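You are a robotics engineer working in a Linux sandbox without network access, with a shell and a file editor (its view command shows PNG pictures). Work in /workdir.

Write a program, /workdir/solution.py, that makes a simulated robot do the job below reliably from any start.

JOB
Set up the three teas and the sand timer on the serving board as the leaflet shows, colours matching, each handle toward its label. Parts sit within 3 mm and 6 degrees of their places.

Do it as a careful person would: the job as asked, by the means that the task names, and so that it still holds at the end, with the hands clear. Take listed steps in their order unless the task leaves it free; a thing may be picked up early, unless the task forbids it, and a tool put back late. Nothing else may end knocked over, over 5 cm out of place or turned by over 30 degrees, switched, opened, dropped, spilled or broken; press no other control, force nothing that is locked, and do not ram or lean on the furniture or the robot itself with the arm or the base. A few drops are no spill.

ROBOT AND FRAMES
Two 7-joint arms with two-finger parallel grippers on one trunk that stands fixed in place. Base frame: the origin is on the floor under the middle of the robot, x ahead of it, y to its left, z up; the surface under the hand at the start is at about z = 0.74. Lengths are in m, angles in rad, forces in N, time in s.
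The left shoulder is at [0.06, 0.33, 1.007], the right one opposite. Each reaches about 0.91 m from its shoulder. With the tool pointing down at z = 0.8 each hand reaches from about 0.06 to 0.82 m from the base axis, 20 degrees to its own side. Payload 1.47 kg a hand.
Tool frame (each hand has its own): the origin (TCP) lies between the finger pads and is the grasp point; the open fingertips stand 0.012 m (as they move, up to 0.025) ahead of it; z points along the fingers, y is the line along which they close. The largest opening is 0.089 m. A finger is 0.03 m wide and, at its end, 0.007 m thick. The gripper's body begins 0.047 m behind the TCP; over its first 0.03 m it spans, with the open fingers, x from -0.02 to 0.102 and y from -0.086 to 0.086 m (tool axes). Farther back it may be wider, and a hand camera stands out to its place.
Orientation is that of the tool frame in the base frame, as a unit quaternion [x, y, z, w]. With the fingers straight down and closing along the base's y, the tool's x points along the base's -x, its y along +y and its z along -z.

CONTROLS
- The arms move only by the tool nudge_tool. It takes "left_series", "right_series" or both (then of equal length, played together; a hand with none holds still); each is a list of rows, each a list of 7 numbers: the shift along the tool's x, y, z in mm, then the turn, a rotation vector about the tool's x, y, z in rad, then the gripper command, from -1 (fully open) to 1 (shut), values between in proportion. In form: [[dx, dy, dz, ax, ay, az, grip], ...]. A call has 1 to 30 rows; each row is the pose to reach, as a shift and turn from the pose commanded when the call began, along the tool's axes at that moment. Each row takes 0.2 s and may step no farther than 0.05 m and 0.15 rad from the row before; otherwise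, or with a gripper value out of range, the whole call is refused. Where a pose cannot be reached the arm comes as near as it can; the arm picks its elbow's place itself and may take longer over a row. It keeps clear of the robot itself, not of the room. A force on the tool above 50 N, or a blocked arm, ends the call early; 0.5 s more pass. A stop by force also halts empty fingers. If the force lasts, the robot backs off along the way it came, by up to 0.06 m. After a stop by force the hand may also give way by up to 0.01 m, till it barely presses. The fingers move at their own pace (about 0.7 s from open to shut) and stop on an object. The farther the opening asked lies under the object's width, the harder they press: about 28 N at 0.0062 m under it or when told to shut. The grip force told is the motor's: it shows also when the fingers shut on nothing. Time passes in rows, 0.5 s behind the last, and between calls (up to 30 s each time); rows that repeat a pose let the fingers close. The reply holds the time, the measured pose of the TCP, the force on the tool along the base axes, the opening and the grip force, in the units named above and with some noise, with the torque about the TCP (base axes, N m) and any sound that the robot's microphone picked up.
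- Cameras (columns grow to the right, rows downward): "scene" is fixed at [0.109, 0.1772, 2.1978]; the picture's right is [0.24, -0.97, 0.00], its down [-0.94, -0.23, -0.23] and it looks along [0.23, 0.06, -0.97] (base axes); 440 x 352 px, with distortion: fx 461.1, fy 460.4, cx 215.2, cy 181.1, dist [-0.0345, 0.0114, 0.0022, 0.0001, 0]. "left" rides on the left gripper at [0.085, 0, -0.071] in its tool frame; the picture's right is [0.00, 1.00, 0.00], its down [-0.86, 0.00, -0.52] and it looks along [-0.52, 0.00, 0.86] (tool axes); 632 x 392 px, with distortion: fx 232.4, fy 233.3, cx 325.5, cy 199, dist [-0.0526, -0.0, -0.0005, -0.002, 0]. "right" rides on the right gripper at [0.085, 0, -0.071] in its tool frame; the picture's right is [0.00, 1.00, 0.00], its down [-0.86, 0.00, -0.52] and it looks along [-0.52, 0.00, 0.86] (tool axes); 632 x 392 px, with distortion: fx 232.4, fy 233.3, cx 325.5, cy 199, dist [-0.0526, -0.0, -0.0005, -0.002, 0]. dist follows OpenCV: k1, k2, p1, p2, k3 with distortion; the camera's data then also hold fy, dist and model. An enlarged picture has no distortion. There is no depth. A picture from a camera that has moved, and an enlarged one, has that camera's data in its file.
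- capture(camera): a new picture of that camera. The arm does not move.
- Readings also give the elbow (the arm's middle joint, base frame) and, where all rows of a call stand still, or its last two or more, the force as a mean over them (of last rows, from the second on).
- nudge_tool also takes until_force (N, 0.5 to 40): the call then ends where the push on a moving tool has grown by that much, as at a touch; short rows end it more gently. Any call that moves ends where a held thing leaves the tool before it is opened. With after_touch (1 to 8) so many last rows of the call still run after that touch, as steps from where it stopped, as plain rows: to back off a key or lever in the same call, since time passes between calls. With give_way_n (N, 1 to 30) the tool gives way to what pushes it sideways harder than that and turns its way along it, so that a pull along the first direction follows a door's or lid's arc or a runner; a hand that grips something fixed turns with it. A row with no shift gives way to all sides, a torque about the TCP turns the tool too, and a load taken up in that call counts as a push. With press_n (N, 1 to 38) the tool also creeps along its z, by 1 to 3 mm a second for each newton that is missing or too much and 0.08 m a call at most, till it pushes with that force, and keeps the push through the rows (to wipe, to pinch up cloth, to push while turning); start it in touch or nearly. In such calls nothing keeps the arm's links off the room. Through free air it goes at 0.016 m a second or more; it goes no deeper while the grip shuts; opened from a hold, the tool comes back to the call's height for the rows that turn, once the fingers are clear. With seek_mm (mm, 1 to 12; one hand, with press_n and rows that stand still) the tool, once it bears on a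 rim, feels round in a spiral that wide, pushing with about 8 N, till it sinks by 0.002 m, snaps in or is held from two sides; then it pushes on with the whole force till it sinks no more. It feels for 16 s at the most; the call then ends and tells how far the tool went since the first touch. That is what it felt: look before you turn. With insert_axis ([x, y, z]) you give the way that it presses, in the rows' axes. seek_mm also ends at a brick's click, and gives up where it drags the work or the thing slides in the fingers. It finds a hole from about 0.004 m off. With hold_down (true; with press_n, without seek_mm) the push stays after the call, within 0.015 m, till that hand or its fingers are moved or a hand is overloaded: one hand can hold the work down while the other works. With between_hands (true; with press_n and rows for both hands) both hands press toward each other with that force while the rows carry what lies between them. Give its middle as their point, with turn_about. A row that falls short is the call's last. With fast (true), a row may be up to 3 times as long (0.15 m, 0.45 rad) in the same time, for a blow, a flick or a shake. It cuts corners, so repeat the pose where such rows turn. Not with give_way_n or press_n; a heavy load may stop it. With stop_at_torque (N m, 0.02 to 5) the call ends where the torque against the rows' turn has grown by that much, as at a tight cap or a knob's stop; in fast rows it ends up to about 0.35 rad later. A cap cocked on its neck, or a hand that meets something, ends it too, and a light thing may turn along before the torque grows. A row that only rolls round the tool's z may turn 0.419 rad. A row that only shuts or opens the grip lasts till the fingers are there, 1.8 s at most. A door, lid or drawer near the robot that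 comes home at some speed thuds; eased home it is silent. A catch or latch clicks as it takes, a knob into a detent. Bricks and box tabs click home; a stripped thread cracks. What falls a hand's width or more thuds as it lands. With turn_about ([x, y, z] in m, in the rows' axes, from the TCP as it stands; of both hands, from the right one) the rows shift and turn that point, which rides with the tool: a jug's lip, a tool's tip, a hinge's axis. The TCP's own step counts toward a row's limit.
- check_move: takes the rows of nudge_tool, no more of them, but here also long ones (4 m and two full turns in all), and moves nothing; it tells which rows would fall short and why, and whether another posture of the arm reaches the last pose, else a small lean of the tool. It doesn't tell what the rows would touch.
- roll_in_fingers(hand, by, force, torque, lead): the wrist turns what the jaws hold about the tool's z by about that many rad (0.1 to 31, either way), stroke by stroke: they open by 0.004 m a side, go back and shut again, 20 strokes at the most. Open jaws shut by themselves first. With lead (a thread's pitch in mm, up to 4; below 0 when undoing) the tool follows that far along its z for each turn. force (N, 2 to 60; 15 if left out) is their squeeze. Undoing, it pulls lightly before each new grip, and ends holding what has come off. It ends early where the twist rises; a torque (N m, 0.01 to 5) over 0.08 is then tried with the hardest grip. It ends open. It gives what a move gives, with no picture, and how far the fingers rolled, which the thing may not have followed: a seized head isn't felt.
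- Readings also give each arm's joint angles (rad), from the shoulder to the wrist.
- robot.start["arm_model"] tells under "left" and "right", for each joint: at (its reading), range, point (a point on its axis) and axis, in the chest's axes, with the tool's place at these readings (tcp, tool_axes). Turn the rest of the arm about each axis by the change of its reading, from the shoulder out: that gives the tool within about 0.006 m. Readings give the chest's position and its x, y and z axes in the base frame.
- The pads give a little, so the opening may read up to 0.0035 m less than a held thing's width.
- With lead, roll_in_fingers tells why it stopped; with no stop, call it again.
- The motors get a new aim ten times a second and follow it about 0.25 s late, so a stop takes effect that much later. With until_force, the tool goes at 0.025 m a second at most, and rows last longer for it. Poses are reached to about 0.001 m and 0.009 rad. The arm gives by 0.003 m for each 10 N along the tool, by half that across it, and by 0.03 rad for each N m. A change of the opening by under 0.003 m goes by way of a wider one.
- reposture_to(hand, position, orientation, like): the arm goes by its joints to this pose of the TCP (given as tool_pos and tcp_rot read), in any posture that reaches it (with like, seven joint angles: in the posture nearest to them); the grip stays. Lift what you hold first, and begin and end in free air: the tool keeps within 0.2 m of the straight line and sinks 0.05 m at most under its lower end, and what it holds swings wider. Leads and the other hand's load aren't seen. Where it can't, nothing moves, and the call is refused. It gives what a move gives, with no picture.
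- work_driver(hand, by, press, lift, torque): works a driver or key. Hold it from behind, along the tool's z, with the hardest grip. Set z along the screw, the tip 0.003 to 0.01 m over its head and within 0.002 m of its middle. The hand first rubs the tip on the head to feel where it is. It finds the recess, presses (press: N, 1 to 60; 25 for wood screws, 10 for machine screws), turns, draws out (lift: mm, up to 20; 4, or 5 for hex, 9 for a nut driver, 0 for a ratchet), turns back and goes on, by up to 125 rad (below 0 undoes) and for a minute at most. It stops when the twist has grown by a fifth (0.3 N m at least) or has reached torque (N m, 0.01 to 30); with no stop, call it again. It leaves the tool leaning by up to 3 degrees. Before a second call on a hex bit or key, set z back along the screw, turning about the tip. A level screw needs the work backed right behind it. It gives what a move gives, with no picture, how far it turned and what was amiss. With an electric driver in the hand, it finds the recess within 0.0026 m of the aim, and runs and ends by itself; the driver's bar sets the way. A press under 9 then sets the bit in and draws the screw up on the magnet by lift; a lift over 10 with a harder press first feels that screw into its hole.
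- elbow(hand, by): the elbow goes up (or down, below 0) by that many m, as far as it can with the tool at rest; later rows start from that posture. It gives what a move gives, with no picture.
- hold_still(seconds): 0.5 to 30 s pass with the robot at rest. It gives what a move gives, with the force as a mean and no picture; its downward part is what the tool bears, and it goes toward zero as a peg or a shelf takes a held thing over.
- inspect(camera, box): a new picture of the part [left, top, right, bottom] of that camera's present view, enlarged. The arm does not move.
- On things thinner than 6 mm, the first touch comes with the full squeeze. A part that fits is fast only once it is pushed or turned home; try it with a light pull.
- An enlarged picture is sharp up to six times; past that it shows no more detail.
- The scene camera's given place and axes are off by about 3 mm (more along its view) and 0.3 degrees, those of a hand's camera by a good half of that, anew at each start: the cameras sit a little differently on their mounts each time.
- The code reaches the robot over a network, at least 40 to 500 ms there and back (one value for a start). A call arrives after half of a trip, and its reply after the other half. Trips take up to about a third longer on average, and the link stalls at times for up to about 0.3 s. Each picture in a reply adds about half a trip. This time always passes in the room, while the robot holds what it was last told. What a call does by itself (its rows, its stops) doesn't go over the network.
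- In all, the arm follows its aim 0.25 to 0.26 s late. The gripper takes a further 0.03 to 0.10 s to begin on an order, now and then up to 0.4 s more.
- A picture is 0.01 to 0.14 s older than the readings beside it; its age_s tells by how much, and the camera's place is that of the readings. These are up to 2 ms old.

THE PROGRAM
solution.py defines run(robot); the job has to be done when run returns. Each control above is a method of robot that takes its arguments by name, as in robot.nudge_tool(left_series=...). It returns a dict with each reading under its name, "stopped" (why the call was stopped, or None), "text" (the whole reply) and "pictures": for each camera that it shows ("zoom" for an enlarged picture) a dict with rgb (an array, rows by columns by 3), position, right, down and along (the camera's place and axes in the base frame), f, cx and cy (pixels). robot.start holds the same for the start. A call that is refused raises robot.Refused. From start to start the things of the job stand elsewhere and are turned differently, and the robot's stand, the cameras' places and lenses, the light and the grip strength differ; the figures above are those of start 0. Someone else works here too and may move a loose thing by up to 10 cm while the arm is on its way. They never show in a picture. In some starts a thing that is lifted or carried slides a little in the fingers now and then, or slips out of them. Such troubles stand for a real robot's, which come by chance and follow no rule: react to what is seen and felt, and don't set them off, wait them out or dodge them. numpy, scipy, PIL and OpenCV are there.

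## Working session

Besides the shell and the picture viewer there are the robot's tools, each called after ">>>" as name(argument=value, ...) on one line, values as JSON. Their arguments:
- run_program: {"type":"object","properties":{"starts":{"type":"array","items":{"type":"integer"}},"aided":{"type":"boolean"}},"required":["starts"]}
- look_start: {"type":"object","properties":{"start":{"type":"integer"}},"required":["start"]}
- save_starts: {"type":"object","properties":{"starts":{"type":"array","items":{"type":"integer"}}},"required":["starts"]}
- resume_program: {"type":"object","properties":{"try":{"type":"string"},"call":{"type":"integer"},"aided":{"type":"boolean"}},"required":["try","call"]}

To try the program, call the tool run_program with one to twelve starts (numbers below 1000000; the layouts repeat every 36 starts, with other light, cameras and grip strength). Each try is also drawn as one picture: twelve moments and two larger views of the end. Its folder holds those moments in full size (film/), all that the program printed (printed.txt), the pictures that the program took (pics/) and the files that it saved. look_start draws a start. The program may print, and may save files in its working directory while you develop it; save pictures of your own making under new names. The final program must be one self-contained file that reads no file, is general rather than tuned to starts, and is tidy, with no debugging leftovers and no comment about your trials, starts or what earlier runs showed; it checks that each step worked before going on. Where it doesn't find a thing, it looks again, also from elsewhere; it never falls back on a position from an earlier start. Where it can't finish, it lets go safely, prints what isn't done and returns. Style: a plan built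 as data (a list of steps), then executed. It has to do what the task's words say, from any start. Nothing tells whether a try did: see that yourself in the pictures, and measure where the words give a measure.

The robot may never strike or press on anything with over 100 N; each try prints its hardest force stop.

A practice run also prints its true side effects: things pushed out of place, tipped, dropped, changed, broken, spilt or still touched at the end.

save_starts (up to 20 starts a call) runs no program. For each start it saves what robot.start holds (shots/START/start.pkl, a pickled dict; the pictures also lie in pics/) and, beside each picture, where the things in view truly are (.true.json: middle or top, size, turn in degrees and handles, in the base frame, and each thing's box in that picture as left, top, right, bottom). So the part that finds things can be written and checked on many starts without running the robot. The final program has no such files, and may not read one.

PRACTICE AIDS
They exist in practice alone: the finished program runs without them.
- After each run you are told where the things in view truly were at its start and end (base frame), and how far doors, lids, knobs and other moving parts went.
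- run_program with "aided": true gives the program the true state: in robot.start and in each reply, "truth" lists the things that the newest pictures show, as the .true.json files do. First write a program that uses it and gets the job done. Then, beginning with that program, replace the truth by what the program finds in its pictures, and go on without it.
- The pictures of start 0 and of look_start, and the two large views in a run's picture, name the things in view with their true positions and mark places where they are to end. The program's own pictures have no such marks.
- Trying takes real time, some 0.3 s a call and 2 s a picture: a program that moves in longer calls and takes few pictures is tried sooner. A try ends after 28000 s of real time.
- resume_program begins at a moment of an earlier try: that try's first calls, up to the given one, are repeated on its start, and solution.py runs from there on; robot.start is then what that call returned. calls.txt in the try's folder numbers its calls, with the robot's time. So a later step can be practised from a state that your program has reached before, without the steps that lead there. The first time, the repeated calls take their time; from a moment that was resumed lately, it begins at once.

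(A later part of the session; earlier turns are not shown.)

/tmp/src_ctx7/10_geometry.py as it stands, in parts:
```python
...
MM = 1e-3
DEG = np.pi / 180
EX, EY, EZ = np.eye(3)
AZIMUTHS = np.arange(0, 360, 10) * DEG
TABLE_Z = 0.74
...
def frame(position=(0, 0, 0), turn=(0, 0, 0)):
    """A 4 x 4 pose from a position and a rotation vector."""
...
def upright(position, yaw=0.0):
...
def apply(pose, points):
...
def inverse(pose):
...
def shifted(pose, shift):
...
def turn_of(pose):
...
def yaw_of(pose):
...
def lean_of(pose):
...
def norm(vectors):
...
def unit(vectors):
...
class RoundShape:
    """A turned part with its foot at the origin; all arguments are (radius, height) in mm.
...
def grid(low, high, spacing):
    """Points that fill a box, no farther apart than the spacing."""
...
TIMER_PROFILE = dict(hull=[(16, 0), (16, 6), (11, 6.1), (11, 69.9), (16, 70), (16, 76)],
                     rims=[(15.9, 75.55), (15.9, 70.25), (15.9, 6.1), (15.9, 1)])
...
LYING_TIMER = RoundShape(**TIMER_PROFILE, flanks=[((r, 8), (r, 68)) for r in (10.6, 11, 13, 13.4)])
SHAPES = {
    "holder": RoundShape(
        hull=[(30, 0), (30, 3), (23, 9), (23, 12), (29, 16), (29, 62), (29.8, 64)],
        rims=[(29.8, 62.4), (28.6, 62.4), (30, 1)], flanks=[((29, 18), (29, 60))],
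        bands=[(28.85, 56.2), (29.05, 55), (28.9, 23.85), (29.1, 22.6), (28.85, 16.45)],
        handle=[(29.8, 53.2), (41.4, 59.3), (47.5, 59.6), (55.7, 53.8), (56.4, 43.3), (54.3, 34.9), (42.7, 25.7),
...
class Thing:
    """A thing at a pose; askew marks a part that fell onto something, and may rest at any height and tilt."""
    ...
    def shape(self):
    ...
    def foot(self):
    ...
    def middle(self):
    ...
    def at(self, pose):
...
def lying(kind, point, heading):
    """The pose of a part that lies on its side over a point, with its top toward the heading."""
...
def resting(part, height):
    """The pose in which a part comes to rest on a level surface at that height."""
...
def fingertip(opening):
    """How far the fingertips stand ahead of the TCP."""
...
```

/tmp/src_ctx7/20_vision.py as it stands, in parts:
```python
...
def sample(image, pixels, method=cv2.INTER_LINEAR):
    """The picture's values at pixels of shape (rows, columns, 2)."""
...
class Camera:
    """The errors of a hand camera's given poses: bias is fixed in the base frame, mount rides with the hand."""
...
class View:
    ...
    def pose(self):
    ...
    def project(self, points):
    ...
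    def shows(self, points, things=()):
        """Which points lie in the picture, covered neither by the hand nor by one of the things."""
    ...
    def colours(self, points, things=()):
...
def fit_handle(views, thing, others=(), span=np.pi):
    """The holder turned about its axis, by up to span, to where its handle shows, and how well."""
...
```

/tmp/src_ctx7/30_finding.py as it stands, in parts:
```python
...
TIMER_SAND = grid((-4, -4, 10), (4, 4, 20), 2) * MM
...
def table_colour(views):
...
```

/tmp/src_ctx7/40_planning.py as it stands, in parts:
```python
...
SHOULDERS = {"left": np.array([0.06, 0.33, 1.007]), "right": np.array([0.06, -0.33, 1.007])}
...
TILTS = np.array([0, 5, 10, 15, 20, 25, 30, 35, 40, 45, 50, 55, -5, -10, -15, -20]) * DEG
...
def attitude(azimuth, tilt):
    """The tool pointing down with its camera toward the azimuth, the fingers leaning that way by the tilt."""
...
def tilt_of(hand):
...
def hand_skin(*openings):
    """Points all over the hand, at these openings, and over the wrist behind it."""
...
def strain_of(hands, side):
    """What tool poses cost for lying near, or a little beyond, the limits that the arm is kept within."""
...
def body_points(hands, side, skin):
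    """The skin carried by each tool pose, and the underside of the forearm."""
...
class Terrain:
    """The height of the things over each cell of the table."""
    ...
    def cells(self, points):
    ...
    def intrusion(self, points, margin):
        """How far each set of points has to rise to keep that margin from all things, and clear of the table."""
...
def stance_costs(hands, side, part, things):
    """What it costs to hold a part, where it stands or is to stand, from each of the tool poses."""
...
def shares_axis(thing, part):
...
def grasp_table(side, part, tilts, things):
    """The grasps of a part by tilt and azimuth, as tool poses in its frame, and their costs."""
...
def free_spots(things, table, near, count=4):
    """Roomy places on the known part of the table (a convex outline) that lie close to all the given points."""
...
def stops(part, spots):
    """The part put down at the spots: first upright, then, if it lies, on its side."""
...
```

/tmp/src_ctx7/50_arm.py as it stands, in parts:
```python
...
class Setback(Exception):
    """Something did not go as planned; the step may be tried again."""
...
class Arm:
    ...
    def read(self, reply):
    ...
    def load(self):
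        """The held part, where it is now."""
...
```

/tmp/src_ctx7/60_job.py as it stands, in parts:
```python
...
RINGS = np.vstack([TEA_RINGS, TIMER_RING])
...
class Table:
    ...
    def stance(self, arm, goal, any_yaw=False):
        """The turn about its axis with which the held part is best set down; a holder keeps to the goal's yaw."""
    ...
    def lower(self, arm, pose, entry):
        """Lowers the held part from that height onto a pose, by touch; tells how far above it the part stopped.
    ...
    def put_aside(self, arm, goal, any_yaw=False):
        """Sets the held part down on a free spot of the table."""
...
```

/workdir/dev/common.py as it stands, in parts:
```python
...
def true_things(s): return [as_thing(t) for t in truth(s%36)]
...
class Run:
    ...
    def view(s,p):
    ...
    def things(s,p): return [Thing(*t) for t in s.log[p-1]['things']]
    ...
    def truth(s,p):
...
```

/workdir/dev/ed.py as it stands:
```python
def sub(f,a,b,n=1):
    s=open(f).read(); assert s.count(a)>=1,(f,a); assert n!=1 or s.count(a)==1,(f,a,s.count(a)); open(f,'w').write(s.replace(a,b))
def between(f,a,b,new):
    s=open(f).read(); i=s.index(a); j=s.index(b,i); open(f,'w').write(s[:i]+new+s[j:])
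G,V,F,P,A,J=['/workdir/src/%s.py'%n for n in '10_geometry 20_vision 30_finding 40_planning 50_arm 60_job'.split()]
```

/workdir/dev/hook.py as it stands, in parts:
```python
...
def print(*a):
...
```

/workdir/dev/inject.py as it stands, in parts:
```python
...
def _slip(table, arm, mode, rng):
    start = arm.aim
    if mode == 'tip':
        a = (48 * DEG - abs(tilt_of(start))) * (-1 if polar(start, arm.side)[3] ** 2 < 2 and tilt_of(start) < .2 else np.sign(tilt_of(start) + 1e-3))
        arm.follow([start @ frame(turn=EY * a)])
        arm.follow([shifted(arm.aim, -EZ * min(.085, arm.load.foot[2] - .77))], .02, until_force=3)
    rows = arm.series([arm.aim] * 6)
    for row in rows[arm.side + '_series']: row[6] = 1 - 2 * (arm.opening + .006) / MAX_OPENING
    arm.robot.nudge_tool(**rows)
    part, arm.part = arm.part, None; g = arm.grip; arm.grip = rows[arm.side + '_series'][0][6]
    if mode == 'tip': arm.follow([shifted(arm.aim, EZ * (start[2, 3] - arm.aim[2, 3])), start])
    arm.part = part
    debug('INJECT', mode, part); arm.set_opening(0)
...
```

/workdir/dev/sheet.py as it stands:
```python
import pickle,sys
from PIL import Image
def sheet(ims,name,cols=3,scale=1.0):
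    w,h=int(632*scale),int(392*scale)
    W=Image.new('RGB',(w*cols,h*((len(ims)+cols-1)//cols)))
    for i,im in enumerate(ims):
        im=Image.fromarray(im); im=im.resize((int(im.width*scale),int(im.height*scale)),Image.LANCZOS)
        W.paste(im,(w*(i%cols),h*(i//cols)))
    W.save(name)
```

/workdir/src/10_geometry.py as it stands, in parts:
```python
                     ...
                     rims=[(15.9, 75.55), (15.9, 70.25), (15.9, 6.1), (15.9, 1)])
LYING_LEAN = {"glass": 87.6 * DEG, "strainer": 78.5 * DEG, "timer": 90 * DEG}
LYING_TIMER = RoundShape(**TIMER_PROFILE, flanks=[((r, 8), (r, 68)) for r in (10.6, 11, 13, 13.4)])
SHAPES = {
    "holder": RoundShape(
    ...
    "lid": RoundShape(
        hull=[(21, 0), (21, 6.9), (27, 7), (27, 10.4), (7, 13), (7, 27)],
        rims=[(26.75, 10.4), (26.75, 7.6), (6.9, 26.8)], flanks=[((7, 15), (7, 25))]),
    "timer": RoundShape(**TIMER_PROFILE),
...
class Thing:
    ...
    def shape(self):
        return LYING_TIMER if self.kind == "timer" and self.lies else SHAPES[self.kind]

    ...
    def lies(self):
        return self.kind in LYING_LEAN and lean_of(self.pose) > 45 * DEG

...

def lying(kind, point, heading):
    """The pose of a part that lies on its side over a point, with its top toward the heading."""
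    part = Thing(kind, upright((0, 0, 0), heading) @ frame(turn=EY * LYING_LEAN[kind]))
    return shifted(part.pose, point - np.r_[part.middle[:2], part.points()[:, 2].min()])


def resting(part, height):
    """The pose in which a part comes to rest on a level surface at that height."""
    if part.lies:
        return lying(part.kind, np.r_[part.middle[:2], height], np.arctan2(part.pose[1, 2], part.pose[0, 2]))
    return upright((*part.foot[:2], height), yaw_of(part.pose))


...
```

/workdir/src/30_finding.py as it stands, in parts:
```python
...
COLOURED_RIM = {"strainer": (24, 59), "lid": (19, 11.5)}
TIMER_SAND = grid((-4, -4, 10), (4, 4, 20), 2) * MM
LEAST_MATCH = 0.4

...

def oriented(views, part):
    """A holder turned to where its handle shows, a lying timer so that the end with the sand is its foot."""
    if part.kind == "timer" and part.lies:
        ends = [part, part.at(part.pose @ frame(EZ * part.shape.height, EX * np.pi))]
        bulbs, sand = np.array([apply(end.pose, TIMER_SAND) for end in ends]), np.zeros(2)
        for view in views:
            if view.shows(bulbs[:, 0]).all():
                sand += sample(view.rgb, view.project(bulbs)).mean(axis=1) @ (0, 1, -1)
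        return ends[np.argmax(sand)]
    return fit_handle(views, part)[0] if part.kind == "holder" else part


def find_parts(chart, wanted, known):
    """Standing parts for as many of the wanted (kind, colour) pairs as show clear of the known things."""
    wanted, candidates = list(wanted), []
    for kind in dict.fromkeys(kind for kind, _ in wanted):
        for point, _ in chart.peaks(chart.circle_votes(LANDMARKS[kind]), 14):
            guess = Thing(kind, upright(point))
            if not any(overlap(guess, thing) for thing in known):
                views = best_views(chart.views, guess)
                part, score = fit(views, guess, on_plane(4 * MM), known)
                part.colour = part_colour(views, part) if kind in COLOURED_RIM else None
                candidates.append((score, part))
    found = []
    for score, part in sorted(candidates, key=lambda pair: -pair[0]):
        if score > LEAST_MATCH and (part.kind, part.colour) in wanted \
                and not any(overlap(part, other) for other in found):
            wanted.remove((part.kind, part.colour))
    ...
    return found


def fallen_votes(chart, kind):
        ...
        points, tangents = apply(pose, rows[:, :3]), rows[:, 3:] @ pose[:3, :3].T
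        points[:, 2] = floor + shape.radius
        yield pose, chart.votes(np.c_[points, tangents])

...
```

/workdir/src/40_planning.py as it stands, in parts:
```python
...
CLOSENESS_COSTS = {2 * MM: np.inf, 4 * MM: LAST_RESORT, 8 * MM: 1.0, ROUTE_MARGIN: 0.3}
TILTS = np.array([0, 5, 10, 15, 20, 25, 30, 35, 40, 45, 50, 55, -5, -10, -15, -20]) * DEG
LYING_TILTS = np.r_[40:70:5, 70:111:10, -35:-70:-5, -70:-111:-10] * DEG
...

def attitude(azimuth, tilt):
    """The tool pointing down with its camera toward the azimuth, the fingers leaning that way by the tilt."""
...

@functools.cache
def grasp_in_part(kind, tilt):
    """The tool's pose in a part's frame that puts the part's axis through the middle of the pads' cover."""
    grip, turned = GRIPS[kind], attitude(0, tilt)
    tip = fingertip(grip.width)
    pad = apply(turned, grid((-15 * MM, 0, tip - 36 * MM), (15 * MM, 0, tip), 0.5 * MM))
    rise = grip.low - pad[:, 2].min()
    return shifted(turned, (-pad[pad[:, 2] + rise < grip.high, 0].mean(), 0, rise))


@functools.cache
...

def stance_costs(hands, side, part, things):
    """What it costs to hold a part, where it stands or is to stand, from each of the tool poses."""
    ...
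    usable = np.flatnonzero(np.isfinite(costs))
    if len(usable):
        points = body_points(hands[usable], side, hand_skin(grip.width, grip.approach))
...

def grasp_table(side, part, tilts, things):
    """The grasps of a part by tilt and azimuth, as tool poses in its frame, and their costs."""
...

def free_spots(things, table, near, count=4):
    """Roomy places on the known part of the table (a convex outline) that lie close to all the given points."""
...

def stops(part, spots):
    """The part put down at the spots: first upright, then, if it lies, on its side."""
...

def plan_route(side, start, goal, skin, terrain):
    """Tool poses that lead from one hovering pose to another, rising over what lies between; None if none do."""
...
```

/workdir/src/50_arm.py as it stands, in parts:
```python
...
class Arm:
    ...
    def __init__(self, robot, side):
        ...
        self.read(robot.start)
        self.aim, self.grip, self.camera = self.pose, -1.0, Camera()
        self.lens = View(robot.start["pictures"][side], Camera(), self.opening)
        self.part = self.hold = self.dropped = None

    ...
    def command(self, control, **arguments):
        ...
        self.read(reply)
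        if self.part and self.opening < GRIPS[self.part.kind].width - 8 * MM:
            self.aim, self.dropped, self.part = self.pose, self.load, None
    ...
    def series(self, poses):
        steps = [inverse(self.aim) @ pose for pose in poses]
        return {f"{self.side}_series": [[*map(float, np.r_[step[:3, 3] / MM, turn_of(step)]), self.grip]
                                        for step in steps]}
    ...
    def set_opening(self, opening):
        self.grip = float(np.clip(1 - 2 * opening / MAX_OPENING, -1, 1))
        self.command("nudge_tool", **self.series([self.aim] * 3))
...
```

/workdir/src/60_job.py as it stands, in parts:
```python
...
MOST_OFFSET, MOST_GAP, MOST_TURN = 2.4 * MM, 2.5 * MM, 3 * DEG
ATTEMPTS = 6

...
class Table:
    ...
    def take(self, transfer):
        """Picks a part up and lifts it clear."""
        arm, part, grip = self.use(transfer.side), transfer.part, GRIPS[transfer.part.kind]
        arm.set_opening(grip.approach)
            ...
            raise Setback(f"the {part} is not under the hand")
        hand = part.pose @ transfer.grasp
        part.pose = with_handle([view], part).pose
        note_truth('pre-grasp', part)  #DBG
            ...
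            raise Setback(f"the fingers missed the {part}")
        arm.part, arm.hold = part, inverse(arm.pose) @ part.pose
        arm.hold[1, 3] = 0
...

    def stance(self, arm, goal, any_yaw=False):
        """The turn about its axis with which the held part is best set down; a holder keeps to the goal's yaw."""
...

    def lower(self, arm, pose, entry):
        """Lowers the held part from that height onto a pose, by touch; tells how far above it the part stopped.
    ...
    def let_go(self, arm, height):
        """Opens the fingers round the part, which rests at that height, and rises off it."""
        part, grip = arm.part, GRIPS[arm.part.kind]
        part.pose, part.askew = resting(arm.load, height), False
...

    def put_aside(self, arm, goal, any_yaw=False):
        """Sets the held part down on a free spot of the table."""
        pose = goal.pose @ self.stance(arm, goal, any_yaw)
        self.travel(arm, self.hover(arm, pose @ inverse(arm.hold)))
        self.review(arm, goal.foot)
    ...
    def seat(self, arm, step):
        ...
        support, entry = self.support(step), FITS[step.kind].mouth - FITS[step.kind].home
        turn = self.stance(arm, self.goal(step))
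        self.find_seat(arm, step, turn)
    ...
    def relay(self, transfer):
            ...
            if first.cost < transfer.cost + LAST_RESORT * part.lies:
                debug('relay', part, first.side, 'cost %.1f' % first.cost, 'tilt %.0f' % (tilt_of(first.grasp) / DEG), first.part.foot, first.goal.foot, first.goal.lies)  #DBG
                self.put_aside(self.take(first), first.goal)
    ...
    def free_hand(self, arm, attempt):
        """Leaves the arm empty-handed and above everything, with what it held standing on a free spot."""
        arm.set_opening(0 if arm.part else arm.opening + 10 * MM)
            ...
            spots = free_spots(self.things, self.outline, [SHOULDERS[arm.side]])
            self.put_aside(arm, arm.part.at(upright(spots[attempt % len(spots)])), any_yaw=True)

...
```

View /workdir/v/a.png

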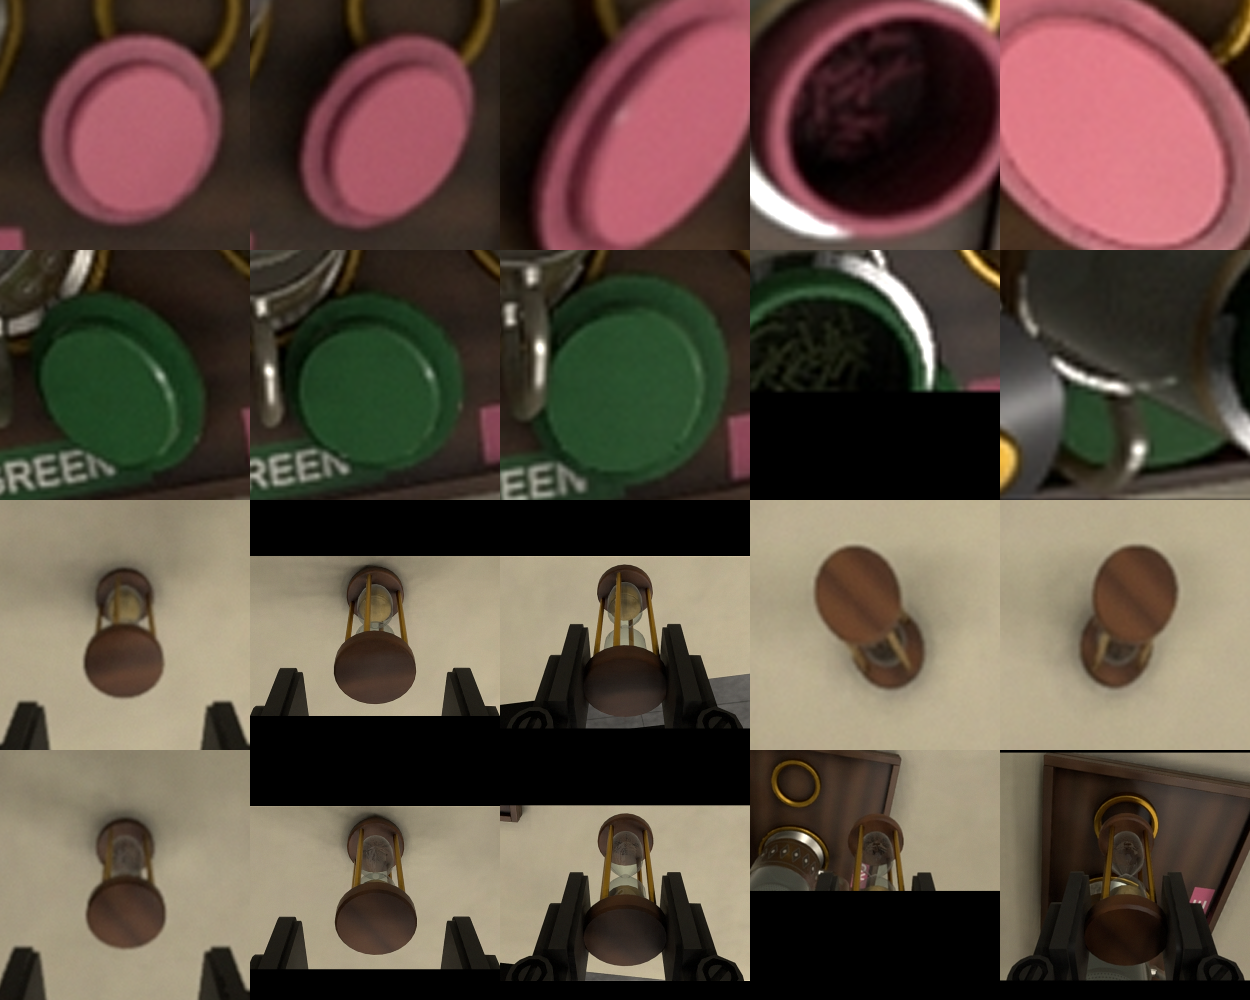

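```bash
cd /workdir/dev; export OMP_NUM_THREADS=1; cat > t41.py <<'E'
from common import *
from multiprocessing import Pool
def metric(v,t):
    loc=apply(inverse(t.pose),v.eye); az=np.arctan2(loc[1],loc[0]); th=np.degrees(np.arctan2(norm(loc[:2]),loc[2]-.016))
    pts=apply(t.pose@upright((0,0,0),az),grid((2,-5,12),(6,5,18),1.0)*MM)
    if not v.shows(pts[::7]).all(): return None
    c=sample(v.rgb,v.project(pts)[None])[0]; tab=table_colour([v]); c=np.median(c,axis=0)/tab
    return th,norm(loc),c
def work(d):
    try: R=Run(d.split('/')[-1])
    except Exception as e: return []
    out=[]
    for p in range(1,len(R.log)+1):
        if not R.log[p-1]['truth']: continue
        t=[x for x in R.truth(p) if x['name']=='sand timer']
        if not t or abs(t[0]['centre'][2]-.778)>.002 or t[0]['tilt'] not in(0,180): continue
        th=Thing('timer',upright((*t[0]['centre'][:2],.74)))
        if p>8 and norm(R.log[p-1]['pic']['position'][:2]-th.foot[:2])>.15: continue
        v=R.view(p)
        if not v.shows(np.array([th.foot+EZ*.015]),[x for x in R.things(max(p,9)) if x.kind!='timer'])[0]: continue
        m=metric(v,th)
        if m: out.append((d[-11:],p,t[0]['tilt'],*m))
    return out
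if __name__=='__main__':
    D=[d for pre in('016','017','021','024','025','027') for d in sorted(glob.glob(f'/workdir/runs/{pre}*'))]
    O=sum(Pool(2).map(work,D,1),[]); pickle.dump(O,open('/tmp/t41.pkl','wb'))
    for o in O:
        if o[2]: print(o)
    U=[o for o in O if not o[2]]
    for lo,hi in((0,8),(8,12),(12,16),(16,20),(20,25),(25,35),(35,60)):
        for near in(0,1):
            c=np.array([o[5] for o in U if lo<=o[3]<hi and (o[4]<.35)==near])
            if len(c): print(lo,hi,'near' if near else 'far',len(c),'g',np.percentile(c[:,1],[0,5,50]).round(2),'g/b',np.percentile(c[:,1]/c[:,2],[0,5,50]).round(2),'g-b',np.percentile(c[:,1]-c[:,2],[0,5,50]).round(2))
E
time python t41.py
```

```text
('025_start40', 150, 180, np.float64(24.574583841614476), np.float64(0.22405407239150543), array([0.4068, 0.3783, 0.3429], dtype=float32))
('025_start40', 151, 180, np.float64(27.099421890240567), np.float64(0.20077386148150292), array([0.4787, 0.4566, 0.4112], dtype=float32))
('025_start48', 162, 180, np.float64(24.481240018583424), np.float64(0.22692437026797516), array([0.4546, 0.4146, 0.3925], dtype=float32))
('025_start48', 163, 180, np.float64(27.812830607860867), np.float64(0.20465950921995676), array([0.4924, 0.4333, 0.4263], dtype=float32))
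('27_start103', 100, 180, np.float64(16.535086081649673), np.float64(0.520681514405672), array([0.3415, 0.3034, 0.2506], dtype=float32))
('27_start103', 101, 180, np.float64(15.274298459988938), np.float64(0.5175131324910851), array([0.3537, 0.3013, 0.2746], dtype=float32))
('27_start103', 102, 180, np.float64(23.526329054516722), np.float64(0.22508470483141782), array([0.4921, 0.4466, 0.4428], dtype=float32))
('27_start103', 103, 180, np.float64(26.441725819477664), np.float64(0.20134567583860433), array([0.4154, 0.3788, 0.375 ], dtype=float32))
0 8 far 37 g [0.39 0.4  0.45] g/b [1.01 1.01 1.08] g-b [0.   0.01 0.03]
0 8 near 4 g [0.31 0.33 0.48] g/b [1.1  1.11 1.21] g-b [0.04 0.05 0.08]
8 12 far 50 g [0.32 0.37 0.44] g/b [1.04 1.06 1.12] g-b [0.02 0.02 0.04]
8 12 near 6 g [0.2  0.21 0.34] g/b [1.05 1.07 1.16] g-b [0.04 0.04 0.05]
12 16 far 94 g [0.34 0.37 0.49] g/b [1.15 1.18 1.24] g-b [0.05 0.06 0.09]
12 16 near 11 g [0.43 0.44 0.58] g/b [1.19 1.21 1.29] g-b [0.09 0.09 0.12]
16 20 far 45 g [0.44 0.46 0.54] g/b [1.19 1.2  1.3 ] g-b [0.07 0.08 0.13]
16 20 near 8 g [0.53 0.58 0.73] g/b [1.25 1.27 1.32] g-b [0.14 0.14 0.18]
20 25 far 21 g [0.48 0.48 0.54] g/b [1.24 1.24 1.32] g-b [0.09 0.11 0.13]
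20 25 near 45 g [0.46 0.48 0.7 ] g/b [1.25 1.28 1.37] g-b [0.1  0.12 0.18]
25 35 far 36 g [0.39 0.44 0.53] g/b [1.25 1.29 1.38] g-b [0.08 0.11 0.15]
25 35 near 72 g [0.29 0.43 0.65] g/b [1.21 1.25 1.35] g-b [0.06 0.11 0.17]
35 60 far 18 g [0.4  0.41 0.45] g/b [1.31 1.31 1.4 ] g-b [0.1  0.1  0.14]
35 60 near 8 g [0.4  0.4  0.56] g/b [1.26 1.3  1.48] g-b [0.09 0.1  0.19]
real	0m39.510s
user	1m6.121s
sys	0m7.355s
```

```bash
cd /workdir/dev; python - <<'E'
from ed import *
# geometry
between(G,'LYING_LEAN = {','SHAPES = {','''LID_HULL = [(21, 0), (21, 6.9), (27, 7), (27, 10.4), (7, 13), (7, 27)]
LYING_LEAN = {"glass": 87.6 * DEG, "strainer": 78.5 * DEG, "timer": 90 * DEG, "lid": 141 * DEG}
LYING_SHAPES = {"timer": RoundShape(**TIMER_PROFILE, flanks=[((r, 8), (r, 68)) for r in (10.6, 11, 13, 13.4)]),
                "lid": RoundShape(LID_HULL, rims=[(26.75, 10.4), (26.75, 7.4), (20.9, 0.3)])}
''')
sub(G,'''        hull=[(21, 0), (21, 6.9), (27, 7), (27, 10.4), (7, 13), (7, 27)],
        rims=[(26.75, 10.4), (26.75, 7.6)''','''        hull=LID_HULL, rims=[(26.75, 10.4), (26.75, 7.6)''')
sub(G,'''        return LYING_TIMER if self.kind == "timer" and self.lies else SHAPES[self.kind]''','''        return (LYING_SHAPES if self.kind in LYING_SHAPES and self.lies else SHAPES)[self.kind]''')
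sub(G,'lean_of(self.pose) > 45 * DEG','lean_of(self.pose) > LYING_LEAN[self.kind] / 2')
between(G,'def lying(kind','def resting','''def lying(kind, point, heading, lean=None):
    """The pose of a part that lies over a point, or leans that far, with its top toward the heading."""
    part = Thing(kind, upright((0, 0, 0), heading) @ frame(turn=EY * (lean or LYING_LEAN[kind])))
    return shifted(part.pose, point - np.r_[part.middle[:2], part.points()[:, 2].min()])


''')
# finding
sub(F,'TIMER_SAND = grid((-4, -4, 10), (4, 4, 20), 2) * MM\n','TIMER_SAND, SAND_YELLOWNESS = grid((2, -5, 12), (6, 5, 18), 1) * MM, 1.16\n')
between(F,'def oriented(','def find_parts','''def bulb_yellowness(views, timer):
    """How yellow the bulb at a timer's foot looks; where the end plates hide it, the least that sand would."""
    rgb = np.zeros((0, 3))
    for view in views:
        x, y, z = unit(apply(inverse(timer.pose), view.eye) - TIMER_SAND.mean(axis=0))
        if -0.5 < z < 0.94:
            rgb = np.vstack([rgb, view.colours(apply(timer.pose @ upright((0, 0, 0), np.arctan2(y, x)), TIMER_SAND))])
    if not len(rgb):
        return SAND_YELLOWNESS
    _, green, blue = np.median(rgb, axis=0) / table_colour(views)
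    return green / blue


def right_way_round(views, timer):
    """The timer itself, or the same with its ends swapped, so that the end with the sand is its foot."""
    swapped = timer.at(timer.pose @ frame(EZ * timer.shape.height, EX * np.pi))
    return max(timer, swapped, key=lambda end: bulb_yellowness(views, end))


def oriented(views, part):
    """A holder turned to where its handle shows, a lying timer to where its sand does."""
    if part.kind == "timer" and part.lies:
        return right_way_round(views, part)
    return fit_handle(views, part)[0] if part.kind == "holder" else part


''')
sub(F,'points[:, 2] = floor + shape.radius','points[:, 2] = points[:, 2].mean().round(3)')
# planning
between(P,'TILTS = np.array([0, 5','def attitude','''TILTS = (*range(0, 56, 5), -5, -10, -15, -20)
RELAY_COST = 1.5
HEADINGS = AZIMUTHS[4::9]


@dataclass(frozen=True)
class Grip:
    """Where a part is held: its width there, the band of heights that the pads may cover, and the hand's tilts."""
    width: float
    low: float
    high: float
    tilt_cost: float
    tilts: tuple = TILTS

    @property
    def approach(self):
        return self.width + 16 * MM

    @property
    def release(self):
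        return self.width + 10 * MM


def either_way(*tilts):
    return (*tilts, *np.negative(tilts))


GRIPS = {"holder": Grip(58 * MM, 30 * MM, 62 * MM, 2.0), "glass": Grip(57.5 * MM, 68 * MM, 98 * MM, 2.0),
         "strainer": Grip(52 * MM, 50 * MM, 59 * MM, 4.0), "lid": Grip(14 * MM, 14 * MM, 27 * MM, 4.0),
         "timer": Grip(32 * MM, 54 * MM, 76 * MM, 3.0)}
SLANTS = either_way(*range(35, 70, 5), *range(70, 111, 10))
LYING_GRIPS = {
    "glass": [replace(GRIPS["glass"], tilts=SLANTS), Grip(54 * MM, 26 * MM, 74 * MM, 2.0, either_way(80, 90, 100)),
              Grip(52 * MM, -4 * MM, 44 * MM, 2.5, either_way(80, 90, 100))],
    "strainer": [replace(GRIPS["strainer"], tilts=SLANTS), Grip(46 * MM, 0, 48 * MM, 4.5, either_way(80, 90, 100))],
    "timer": [replace(GRIPS["timer"], tilts=SLANTS), Grip(32 * MM, -21 * MM, 27 * MM, 3.5, either_way(*range(80, 141, 10)))],
    "lid": [Grip(54 * MM, -15 * MM, 33 * MM, 1.0, either_way(*range(80, 161, 5)))]}


''')
between(P,'@functools.cache\ndef grasp_in_part','@functools.cache\ndef hand_skin','''@functools.cache
def grasp_in_part(grip, tilt):
    """The tool's pose in a part's frame that puts the part's axis through the middle of the pads' cover."""
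    turned, tip = attitude(0, tilt), fingertip(grip.width)
    pad = apply(turned, grid((-15 * MM, 0, tip - 36 * MM), (15 * MM, 0, tip), 0.5 * MM))
    rise = max(grip.low - pad[:, 2].min(), (grip.low + grip.high) / 2 - pad[:, 2].mean())
    return shifted(turned, (-pad[pad[:, 2] + rise < grip.high, 0].mean(), 0, rise))


''')
between(P,'def stance_costs','    if len(usable)','''def stance_costs(hands, side, part, grip, things):
    """What it costs to hold a part, where it stands or is to stand, from each of the tool poses."""
    terrain = Terrain([thing for thing in things if not shares_axis(thing, part)])
    costs = np.where(np.abs(hands[:, 2, 1]) < 8 * DEG, strain_of(hands, side), np.inf)
    usable = np.flatnonzero(np.isfinite(costs))
''')
between(P,'def grasp_table','def free_spots','''def grasp_table(side, part, grip, things):
    """The grasps of a part by tilt and azimuth, as tool poses in its frame, and their costs."""
    turns, tilts = np.array([upright((0, 0, 0), azimuth) for azimuth in AZIMUTHS]), np.multiply(grip.tilts, DEG)
    hands = part.pose @ np.array([turns @ grasp_in_part(grip, tilt) for tilt in tilts])
    if part.lies:
        points = body_points(hands.reshape(-1, 4, 4), side, hand_skin(grip.width))
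        hands[..., 2, 3] += (Terrain(things).intrusion(points, 4 * MM) + MM).clip(0, 13 * MM).reshape(hands.shape[:2])
    costs = stance_costs(hands.reshape(-1, 4, 4), side, part, grip, things).reshape(hands.shape[:2])
    if part.kind == "holder":
        beside_handle = np.abs(np.cos(AZIMUTHS))
        costs += np.where(beside_handle < 0.65, 0.6 * beside_handle ** 2, np.inf)
    return inverse(part.pose) @ hands, costs + grip.tilt_cost / 2 * tilts[:, None] ** 2


@dataclass
class Transfer:
    """One arm takes a part with a grasp (a tool pose in the part's frame) and sets it down at a goal."""
    cost: float
    side: str = None
    part: Thing = None
    grip: Grip = None
    grasp: np.ndarray = None
    goal: Thing = None


def cheapest(transfers):
    return min(transfers, key=lambda transfer: transfer.cost)


def plan_transfer(part, goal, things):
    """The cheapest way for either arm to bring a part to the goal; a holder keeps to the goal's yaw."""
    others, transfers = [thing for thing in things if thing is not part], []
    for side, grip in itertools.product(SHOULDERS, LYING_GRIPS[part.kind] if part.lies else [GRIPS[part.kind]]):
        grasps, costs = grasp_table(side, part, grip, others)
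        if np.isfinite(costs).any():
            setting = grasp_table(side, goal, grip, others)[1]
            costs += setting if part.kind == "holder" else setting.min(axis=1, keepdims=True)
        best = np.unravel_index(np.argmin(costs), costs.shape)
        transfers.append(Transfer(costs[best], side, part, grip, grasps[best], goal))
    return cheapest(transfers)


''')
between(P,'def stops(','def plan_route','''def stops(part, spots, things):
    """The part put down at the spots, clear of the things: first so that it stands, then, if it lies, on its side.

    A part that rests upside down is let go a little over the table; a lid is turned only so far that it tips upright.
    """
    spots = np.reshape(spots, (-1, 3)) + EZ * 14 * MM * (lean_of(part.pose) > 120 * DEG)
    poses = [upright(spot, yaw) for spot in spots for yaw in np.arange(8 if part.kind == "holder" else 1) * 45 * DEG]
    if part.lies:
        leans = (50 * DEG, None) if part.kind == "lid" else (None,)
        poses += [lying(part.kind, spot, heading, lean) for lean in leans for spot in spots for heading in HEADINGS]
    terrain = Terrain(things)
    return [stop for stop in map(part.at, poses) if terrain.intrusion(stop.points(7) + EZ * 6 * MM, 10 * MM) <= 0]


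def plan_relay(part, goal, things, table):
    """The cheapest way to bring a part to a free spot from which it can go on to the goal.

    A lying part that can't be stood up from where it lies is laid down at a spot where it can.
    """
    others, best = [thing for thing in things if thing is not part], Transfer(np.inf)
    ends = [min(SHOULDERS.values(), key=lambda shoulder: norm(shoulder - end.foot)) for end in (part, goal)]
    for stop in stops(part, free_spots(others, table, ends + [SHOULDERS["left"]]), others):
        extra = RELAY_COST * (4 if stop.lies else 1)
        if extra < best.cost and (first := plan_transfer(part, stop, things)).cost + extra < best.cost:
            rest = stop.at(resting(stop, TABLE_Z))
            onward = [each for each in stops(rest, [(*rest.middle[:2], TABLE_Z)], []) if not each.lies]
            first.cost += extra + min(plan_transfer(rest, each, others).cost for each in (onward if rest.lies else [goal]))
            best = cheapest([best, first])
    return best


''')
# arm
sub(A,'self.aim, self.grip, self.camera = self.pose, -1.0, Camera()','self.aim, self.closure, self.camera = self.pose, -1.0, Camera()')
sub(A,'self.part = self.hold = self.dropped = None','self.part = self.grip = self.hold = self.dropped = None')
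sub(A,'GRIPS[self.part.kind].width - 8 * MM','self.grip.width - 8 * MM')
sub(A,'turn_of(step)]), self.grip]','turn_of(step)]), self.closure]')
sub(A,'self.grip = float(np.clip','self.closure = float(np.clip')
# job
sub(J,'transfer.part, GRIPS[transfer.part.kind]','transfer.part, transfer.grip')
sub(J,'''        hand = part.pose @ transfer.grasp
        part.pose = with_handle''','''        if part.kind == "timer" and (swapped := right_way_round([view], part)) is not part:
            part.pose = swapped.pose
            raise Setback(f"the {part} has its sand at the other end")
        hand = part.pose @ transfer.grasp
        part.pose = with_handle''')
sub(J,'arm.part, arm.hold = part, inverse(arm.pose) @ part.pose','arm.part, arm.grip, arm.hold = part, grip, inverse(arm.pose) @ part.pose')
between(J,'    def stance(self','    def lower(','''    def stance(self, arm, *goals):
        """The goal at which the held part is best set down, and its turn about its axis; a holder isn't turned."""
        turns = np.array([upright((0, 0, 0), yaw) for yaw in ([0] if arm.part.kind == "holder" else AZIMUTHS)])
        costs = np.array([stance_costs(goal.pose @ turns @ inverse(arm.hold), arm.side, goal, arm.grip, self.things)
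                          + RELAY_COST * goal.lies for goal in goals])
        if not np.isfinite(costs).any():
            raise Setback(f"the {arm.side} arm can't reach the place of the {arm.part}")
        goal, turn = np.unravel_index(np.argmin(costs), costs.shape)
        return goals[goal], turns[turn]

''')
sub(J,'part, grip = arm.part, GRIPS[arm.part.kind]','part, grip = arm.part, arm.grip')
sub(J,'''    def put_aside(self, arm, goal, any_yaw=False):
        """Sets the held part down on a free spot of the table."""
        pose = goal.pose @ self.stance(arm, goal, any_yaw)
''','''    def put_aside(self, arm, *goals):
        """Sets the held part down on a free spot of the table, at one of the goals."""
        goal, turn = self.stance(arm, *goals)
        pose = goal.pose @ turn
''')
sub(J,'turn = self.stance(arm, self.goal(step))','_, turn = self.stance(arm, self.goal(step))')
sub(J,'self.put_aside(arm, arm.part.at(upright(spots[attempt % len(spots)])), any_yaw=True)','self.put_aside(arm, *stops(arm.part, spots[attempt:attempt + 1], self.things))')
sub(J,'with what it held standing on a free spot','with what it held on a free spot')
sub(J,'ATTEMPTS = 6','ATTEMPTS = 8')
sub(J,"first.goal.foot, first.goal.lies)  #DBG","first.goal.foot, 'lean %.0f' % (lean_of(first.goal.pose) / DEG), 'grip %.0f' % (first.grip.low / MM))  #DBG")
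s=open('inject.py').read().replace('arm.grip','arm.closure'); open('inject.py','w').write(s)
E
cat t31.py; cat t29.py
```

```text
from t30 import *
for i in map(int,sys.argv[1:]):
    part,goal,T,others,out=case(i); t0=time.time()
    r=plan_relay(part,goal,T,out); s='%d %s cost %.1f %s tilt %.0f lies %s %.0fs'%(i,part.kind,r.cost,r.side,tilt_of(r.grasp)/DEG,r.goal.lies,time.time()-t0)
    if r.goal.lies:
        r2=plan_relay(r.goal,goal,others+[r.goal],out); s+=' then %.1f %s tilt %.0f lies %s'%(r2.cost,r2.side,tilt_of(r2.grasp)/DEG,r2.goal.lies)
    print(s,flush=True)
from common import *
for f in sorted(glob.glob('/tmp/fall_*.pkl')):
    p,known,ring=pickle.load(open(f,'rb'))
    if not p: continue
    part=Thing(*p); T=[Thing(*k) for k in known]
    if not (part.askew or part.lies): continue
    z={'glass':.028,'strainer':.081,'lid':.133}.get(part.kind,.012); goal=Thing(part.kind,T[0].pose@frame((*RINGS[ring],z)))
    out=cv2.convexHull(np.vstack([t.points(50)[:,:2] for t in true_things(int(f.split('start')[1].split('_')[0]))]).astype('f4'))
    d=cheapest(plan_transfer(s,part,goal,T+[part]) for s in SHOULDERS); r=plan_relay(part,goal,T+[part],out); why=''
    if part.lies:
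      for s in SHOULDERS:
        g,c=grasp_table(s,part,RIGHTING_TILTS,T); h=part.pose@g; ok=np.abs(h[...,2,1])<6*DEG
        why+=' %s: reach %d take %d'%(s,(np.isfinite(strain_of(h,s))&ok).sum(),np.isfinite(c).sum())
    print(f[14:-4],part.kind,part.middle.round(2),'head %.0f'%(np.arctan2(part.pose[1,2],part.pose[0,2])/DEG),'direct %.1f relay %.1f'%(d.cost,r.cost),r.side,'tilt %.0f'%(tilt_of(r.grasp)/DEG),why)
```

```bash
cd /workdir/dev; python - <<'E'
from ed import *
sub(P,'< 8 * DEG, strain_of','< 6 * DEG, strain_of')
sub(P,'''            rest = stop.at(resting(stop, TABLE_Z))
            onward = [each for each in stops(rest, [(*rest.middle[:2], TABLE_Z)], []) if not each.lies]
            first.cost += extra + min(plan_transfer(rest, each, others).cost for each in (onward if rest.lies else [goal]))
''','''            rest = stop.at(resting(stop, TABLE_Z))
            onward = stops(rest, (*rest.middle[:2], TABLE_Z), []) if rest.lies else [goal]
            first.cost += extra + min(plan_transfer(rest, end, others).cost for end in onward if not end.lies)
''')
E
cat t30.py
```

```text
from common import *
def lying(kind,spot,heading):
    part=Thing(kind,upright((0,0,0),heading)@frame(turn=EY*LYING_LEAN[kind]))
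    return shifted(part.pose,np.array([*-part.middle[:2],-part.points()[:,2].min()])+spot)
Z={'holder':.012,'glass':.028,'strainer':.081,'lid':.133,'timer':.012}
def case(i):
    rng=np.random.default_rng(i); T=true_things(i); board=T[0]
    out=cv2.convexHull(np.vstack([t.points(50)[:,:2] for t in T]).astype('f4'))
    kind=str(rng.choice(['glass','strainer','timer'],p=[.55,.2,.25])); ring=3 if kind=='timer' else int(rng.integers(3))
    for k in Z:
        ps=[t for t in T if t.kind==k]; ps=[ps[j] for j in rng.permutation(len(ps))]
        for r,p in enumerate(ps):
            r=3 if k=='timer' else r
            if k==kind and r==ring: part=p; break
            p.pose=board.pose@frame((*RINGS[r],Z[k]))
        if k==kind: break
    others=[t for t in T if t is not part]; ter=Terrain(others); f=part.foot.copy()
    goal=Thing(kind,board.pose@frame((*RINGS[ring],Z[kind])))
    while 1:
        s=rng.choice([0,0,rng.uniform()]); c=f*(1-s)+goal.foot*s
        part.pose=lying(kind,np.r_[c[:2]+rng.normal(0,.06,2),TABLE_Z],rng.uniform(0,2*np.pi))
        if not ter.heights[ter.cells(part.points(5))].any(): return part,goal,T,others,out
FLAT=np.array([60,70,80,90,100,110,-70,-80,-90,-100,-110])*DEG
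def flat(side,part,goal,others):
    grasps,taking=grasp_table(side,part,FLAT,others)
    if np.isfinite(taking).any(): taking=taking+grasp_table(side,goal,FLAT,others)[1].min(axis=1,keepdims=True)
    return taking.min()
if __name__=='__main__':
  res=[]
  for i in range(int(sys.argv[1]),int(sys.argv[2])):
    part,goal,T,others,out=case(i); t0=time.time()
    d=min(cheapest(plan_transfer(s,part,goal,T) for s in SHOULDERS).cost,plan_relay(part,goal,T,out).cost)
    tk=min(grasp_table(s,part,FLAT,others)[1].min() for s in SHOULDERS); best=(np.inf,); n=0
    if np.isfinite(tk):
      ends=[min(SHOULDERS.values(),key=lambda sh:norm(sh-e.foot)) for e in (part,goal)]
      for spot in free_spots(others,out,ends+[SHOULDERS['left']]):
        for h in np.arange(0,360,45)*DEG:
            stop=part.at(lying(part.kind,spot,h))
            if Terrain(others).intrusion(stop.points(7)+EZ*6*MM,10*MM)>0: continue
            c1=min(flat(s,part,stop,others) for s in SHOULDERS)
            if np.isfinite(c1):
                c2=cheapest(plan_transfer(s,stop,part.at(upright(spot)),others) for s in SHOULDERS).cost
                n+=np.isfinite(c2); best=min(best,(c1+c2,round(h/DEG)))
    res.append((part.kind,d,tk,best[0])); print(i,part.kind,part.middle[:2].round(2),'A %.1f take %.1f A+ %.1f'%(d,tk,best[0]),best[1:],n,'%.0fs'%(time.time()-t0),flush=True)
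```

```bash
cd /workdir/dev; export OMP_NUM_THREADS=1; cat > t42.py <<'E'
from common import *
from multiprocessing import Pool
Z={'holder':.012,'glass':.028,'strainer':.081,'lid':.133,'timer':.012}
def case(i,what):
    rng=np.random.default_rng(i); T=true_things(i); board=T[0]
    out=cv2.convexHull(np.vstack([t.points(50)[:,:2] for t in T]).astype('f4'))
    kind=what.split('-')[0]; ring=3 if kind=='timer' else int(rng.integers(3))
    for k in Z:
        ps=[t for t in T if t.kind==k]; ps=[ps[j] for j in rng.permutation(len(ps))]
        for r,p in enumerate(ps):
            r=3 if k=='timer' else r
            if k==kind and r==ring: part=p; break
            p.pose=board.pose@frame((*RINGS[r],Z[k]))
        if k==kind: break
    others=[t for t in T if t is not part]; ter=Terrain(others); f=part.foot.copy()
    goal=Thing(kind,board.pose@frame((*RINGS[ring],Z[kind])))
    hit=lambda: ter.intrusion(part.points(5)+EZ*7*MM,0)>0 or (ter.heights[ter.cells(part.points(5))]>part.points(5)[:,2]).any()
    while 1:
        s=rng.choice([0,0,rng.uniform()]); c=f*(1-s)+goal.foot*s; spot=np.r_[c[:2]+rng.normal(0,.06,2),TABLE_Z]; h=rng.uniform(0,2*np.pi)
        if what.endswith('board'):
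            sgn=rng.choice([-1,1]); spot=apply(board.pose,[rng.uniform(-.17,.17),sgn*(.071+part.shape.radius*.95),0]); h=yaw_of(board.pose)+rng.choice([0,np.pi]); h+=0
        part.pose=lying(kind,spot,h,np.pi if what.endswith('inv') else None)
        if not hit(): return part,goal,T,others,out
def chain(a):
    i,what=a; part,goal,T,others,out=case(i,what); t0=time.time(); s=f'{i} {what} {part.middle[:2].round(2)}'; ok=False
    for n in range(3):
        r=plan_relay(part,goal,others+[part],out)
        if not np.isfinite(r.cost):
            d=plan_transfer(part,goal,others+[part]); ok=np.isfinite(d.cost); s+=' direct %.1f'%d.cost; break
        s+=' | %.1f %s g%.0f t%.0f->%.0f'%(r.cost,r.side[0],r.grip.low/MM,tilt_of(r.grasp)/DEG,lean_of(r.goal.pose)/DEG)
        part=r.goal.at(resting(r.goal,TABLE_Z))
        if not part.lies: ok=True; break
    return ('ok   ' if ok else 'FAIL ')+s+' %.0fs'%(time.time()-t0)
if __name__=='__main__':
    n=int(sys.argv[1])
    for l in Pool(2).imap(chain,[(i,w) for w in sys.argv[2:] for i in range(n)]): print(l,flush=True)
E
time python t42.py 12 lid timer-inv glass-board
```

```text
ok   0 lid [0.67 0.22] | 14.4 l g-15 t140->141 | 3.6 r g-15 t-80->50 64s
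ok   1 lid [0.41 0.15] | 5.6 l g-15 t110->50 11s
ok   2 lid [0.3 0.1] | 12.2 l g-15 t115->141 | 3.6 r g-15 t-80->50 81s
ok   3 lid [0.33 0.22] | 4.1 l g-15 t-90->50 13s
ok   4 lid [0.37 0.21] | 16.7 r g-15 t-150->141 | 3.6 r g-15 t-80->50 48s
ok   5 lid [0.35 0.09] | 11.9 l g-15 t-105->141 | 3.5 l g-15 t-80->50 73s
ok   6 lid [0.54 0.25] | 4.9 l g-15 t100->50 11s
FAIL 7 lid [0.6  0.07] direct inf 19s
ok   8 lid [0.47 0.03] | 6.6 l g-15 t110->50 32s
ok   9 lid [0.29 0.21] | 5.9 r g-15 t110->50 12s
ok   10 lid [0.75 0.49] | 4.9 l g-15 t100->50 9s
ok   11 lid [0.45 0.15] | 12.9 r g-15 t-120->141 | 3.5 r g-15 t-80->50 57s
ok   0 timer-inv [ 0.67 -0.03] | 22.6 r g-21 t-120->90 | 2.8 r g54 t-35->0 33s
ok   1 timer-inv [ 0.44 -0.06] | 22.6 l g-21 t-120->90 | 2.7 r g54 t-35->0 30s
ok   2 timer-inv [0.46 0.02] | 31.5 r g-21 t-110->90 | 3.9 l g54 t50->0 27s
ok   3 timer-inv [ 0.37 -0.19] | 22.6 r g-21 t-120->90 | 2.8 r g54 t-35->0 26s
ok   4 timer-inv [0.39 0.28] | 23.0 r g-21 t-120->90 | 2.8 r g54 t-35->0 24s
ok   5 timer-inv [0.44 0.05] | 22.6 l g-21 t-120->90 | 2.7 r g54 t-35->0 29s
ok   6 timer-inv [0.54 0.04] | 22.7 l g-21 t-120->90 | 2.8 l g54 t-35->0 25s
ok   7 timer-inv [0.35 0.22] | 30.2 r g-21 t-110->90 | 2.7 r g54 t-35->0 28s
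ok   8 timer-inv [0.81 0.02] | 22.7 l g-21 t-120->90 | 3.0 l g54 t-35->0 25s
ok   9 timer-inv [0.35 0.28] | 30.2 r g-21 t-110->90 | 2.7 r g54 t-35->0 24s
ok   10 timer-inv [ 0.71 -0.21] | 22.6 r g-21 t-120->90 | 2.7 r g54 t-35->0 27s
ok   11 timer-inv [ 0.58 -0.3 ] | 22.9 r g-21 t-120->90 | 3.1 r g54 t-35->0 28s
FAIL 0 glass-board [0.65 0.24] direct inf 10s
ok   1 glass-board [ 0.71 -0.02] | 2.8 r g68 t-35->0 3s
ok   2 glass-board [0.45 0.26] | 23.2 l g68 t-90->88 | 2.3 l g68 t-35->0 31s
ok   3 glass-board [0.45 0.36] | 3.6 l g68 t-35->0 4s
FAIL 4 glass-board [0.5  0.26] direct inf 13s
FAIL 5 glass-board [0.5 0.3] direct inf 10s
FAIL 6 glass-board [ 0.52 -0.02] direct inf 13s
ok   7 glass-board [0.42 0.07] | 23.4 l g68 t-90->88 | 2.5 l g68 t-40->0 34s
FAIL 8 glass-board [0.54 0.28] direct inf 11s
ok   9 glass-board [0.67 0.38] | 3.6 l g68 t-35->0 4s
ok   10 glass-board [0.47 0.21] | 23.1 l g68 t-90->88 | 2.3 r g68 t-35->0 29s
ok   11 glass-board [0.46 0.27] | 23.2 l g68 t-90->88 | 2.3 l g68 t-35->0 31s
real	8m1.656s
user	14m5.464s
sys	1m31.196s
```

```bash
cd /workdir/dev; export OMP_NUM_THREADS=1; cat > t43.py <<'E'
from t42 import *
def why(part,others):
    b=others[0]; print(' local',apply(inverse(b.pose),part.middle)[:2]/MM,'top',apply(inverse(b.pose),part.top)[:2]/MM)
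    for grip in LYING_GRIPS[part.kind]:
        best=[]
        for side in SHOULDERS:
            g,c=grasp_table(side,part,grip,others); h=part.pose@g; ok=(np.abs(h[...,2,1])<6*DEG)&np.isfinite(strain_of(h,side))
            for i,j in np.argwhere(ok):
                pts=body_points(h[i,j][None],side,hand_skin(grip.width,grip.approach))[0]
                per=[(Terrain([t]).intrusion(pts,2*MM)/MM,t.kind) for t in others if norm(t.foot-part.foot)<.3]
                best.append((round(float(max(per)[0]),1),max(per)[1],side,grip.tilts[i],c[i,j]))
        print('  ',grip.low,sorted(best)[:2])
for i in (0,4,5,6,8):
    part,goal,T,others,out=case(i,'glass-board'); why(part,others)
now,p=pickle.load(open('/tmp/t38.pkl','rb')); why(Thing('glass',lying('glass',np.array([.7045,.2165,.74]),88*DEG)),now)
E
python t43.py
```

```text
 local [14.8325 98.55  ] top [-34.1245  98.55  ]
   0.068 [(92.7, 'glass', 'left', np.int64(-90), np.float64(inf)), (92.7, 'glass', 'left', 90, np.float64(inf))]
   0.026000000000000002 [(0.7, 'board', 'left', np.int64(-90), np.float64(inf)), (0.7, 'board', 'left', 90, np.float64(inf))]
   -0.004 [(11.4, 'holder', 'left', np.int64(-80), np.float64(inf)), (11.4, 'holder', 'left', 80, np.float64(inf))]
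 local [-44.2932 -98.55  ] top [-93.2502 -98.55  ]
   0.068 [(0.0, 'board', 'left', np.int64(-80), np.float64(inf)), (0.0, 'board', 'left', 80, np.float64(inf))]
   0.026000000000000002 [(34.5, 'glass', 'left', np.int64(-80), np.float64(inf)), (34.5, 'glass', 'left', 80, np.float64(inf))]
   -0.004 [(4.4, 'holder', 'left', np.int64(-100), np.float64(inf)), (4.4, 'holder', 'left', 100, np.float64(inf))]
 local [-153.4224  -98.55  ] top [-104.4654  -98.55  ]
   0.068 [(24.9, 'holder', 'left', np.int64(-45), np.float64(inf)), (24.9, 'holder', 'right', np.int64(-45), np.float64(inf))]
   0.026000000000000002 [(0.7, 'board', 'left', np.int64(-90), np.float64(inf)), (0.7, 'board', 'left', 90, np.float64(inf))]
   -0.004 [(0.8, 'board', 'left', np.int64(-100), np.float64(inf)), (0.8, 'board', 'left', 100, np.float64(inf))]
 local [-128.1894   98.55  ] top [-177.1464   98.55  ]
   0.068 [(0.0, 'board', 'left', 80, np.float64(inf)), (0.0, 'board', 'right', 80, np.float64(inf))]
   0.026000000000000002 [(62.4, 'glass', 'left', np.int64(-80), np.float64(inf)), (62.4, 'glass', 'left', 80, np.float64(inf))]
   -0.004 [(53.4, 'glass', 'left', np.int64(-100), np.float64(inf)), (53.4, 'glass', 'left', 100, np.float64(inf))]
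 local [-133.6358  -98.55  ] top [-84.6788 -98.55  ]
   0.068 [(0.0, 'board', 'left', np.int64(-80), np.float64(inf)), (0.0, 'board', 'left', 80, np.float64(inf))]
   0.026000000000000002 [(35.3, 'glass', 'left', np.int64(-100), np.float64(inf)), (35.3, 'glass', 'left', 100, np.float64(inf))]
   -0.004 [(1.9, 'board', 'left', np.int64(-90), np.float64(inf)), (1.9, 'board', 'left', 90, np.float64(inf))]
 local [-66.8527  91.8417] top [-115.7948   93.0521]
   0.068 [(92.7, 'glass', 'left', np.int64(-90), np.float64(inf)), (92.7, 'glass', 'left', 90, np.float64(inf))]
   0.026000000000000002 [(2.0, 'board', 'left', np.int64(-80), np.float64(inf)), (12.5, 'holder', 'left', np.int64(-90), np.float64(inf))]
   -0.004 [(48.1, 'holder', 'left', np.int64(-100), np.float64(inf)), (48.1, 'holder', 'left', 100, np.float64(inf))]
```

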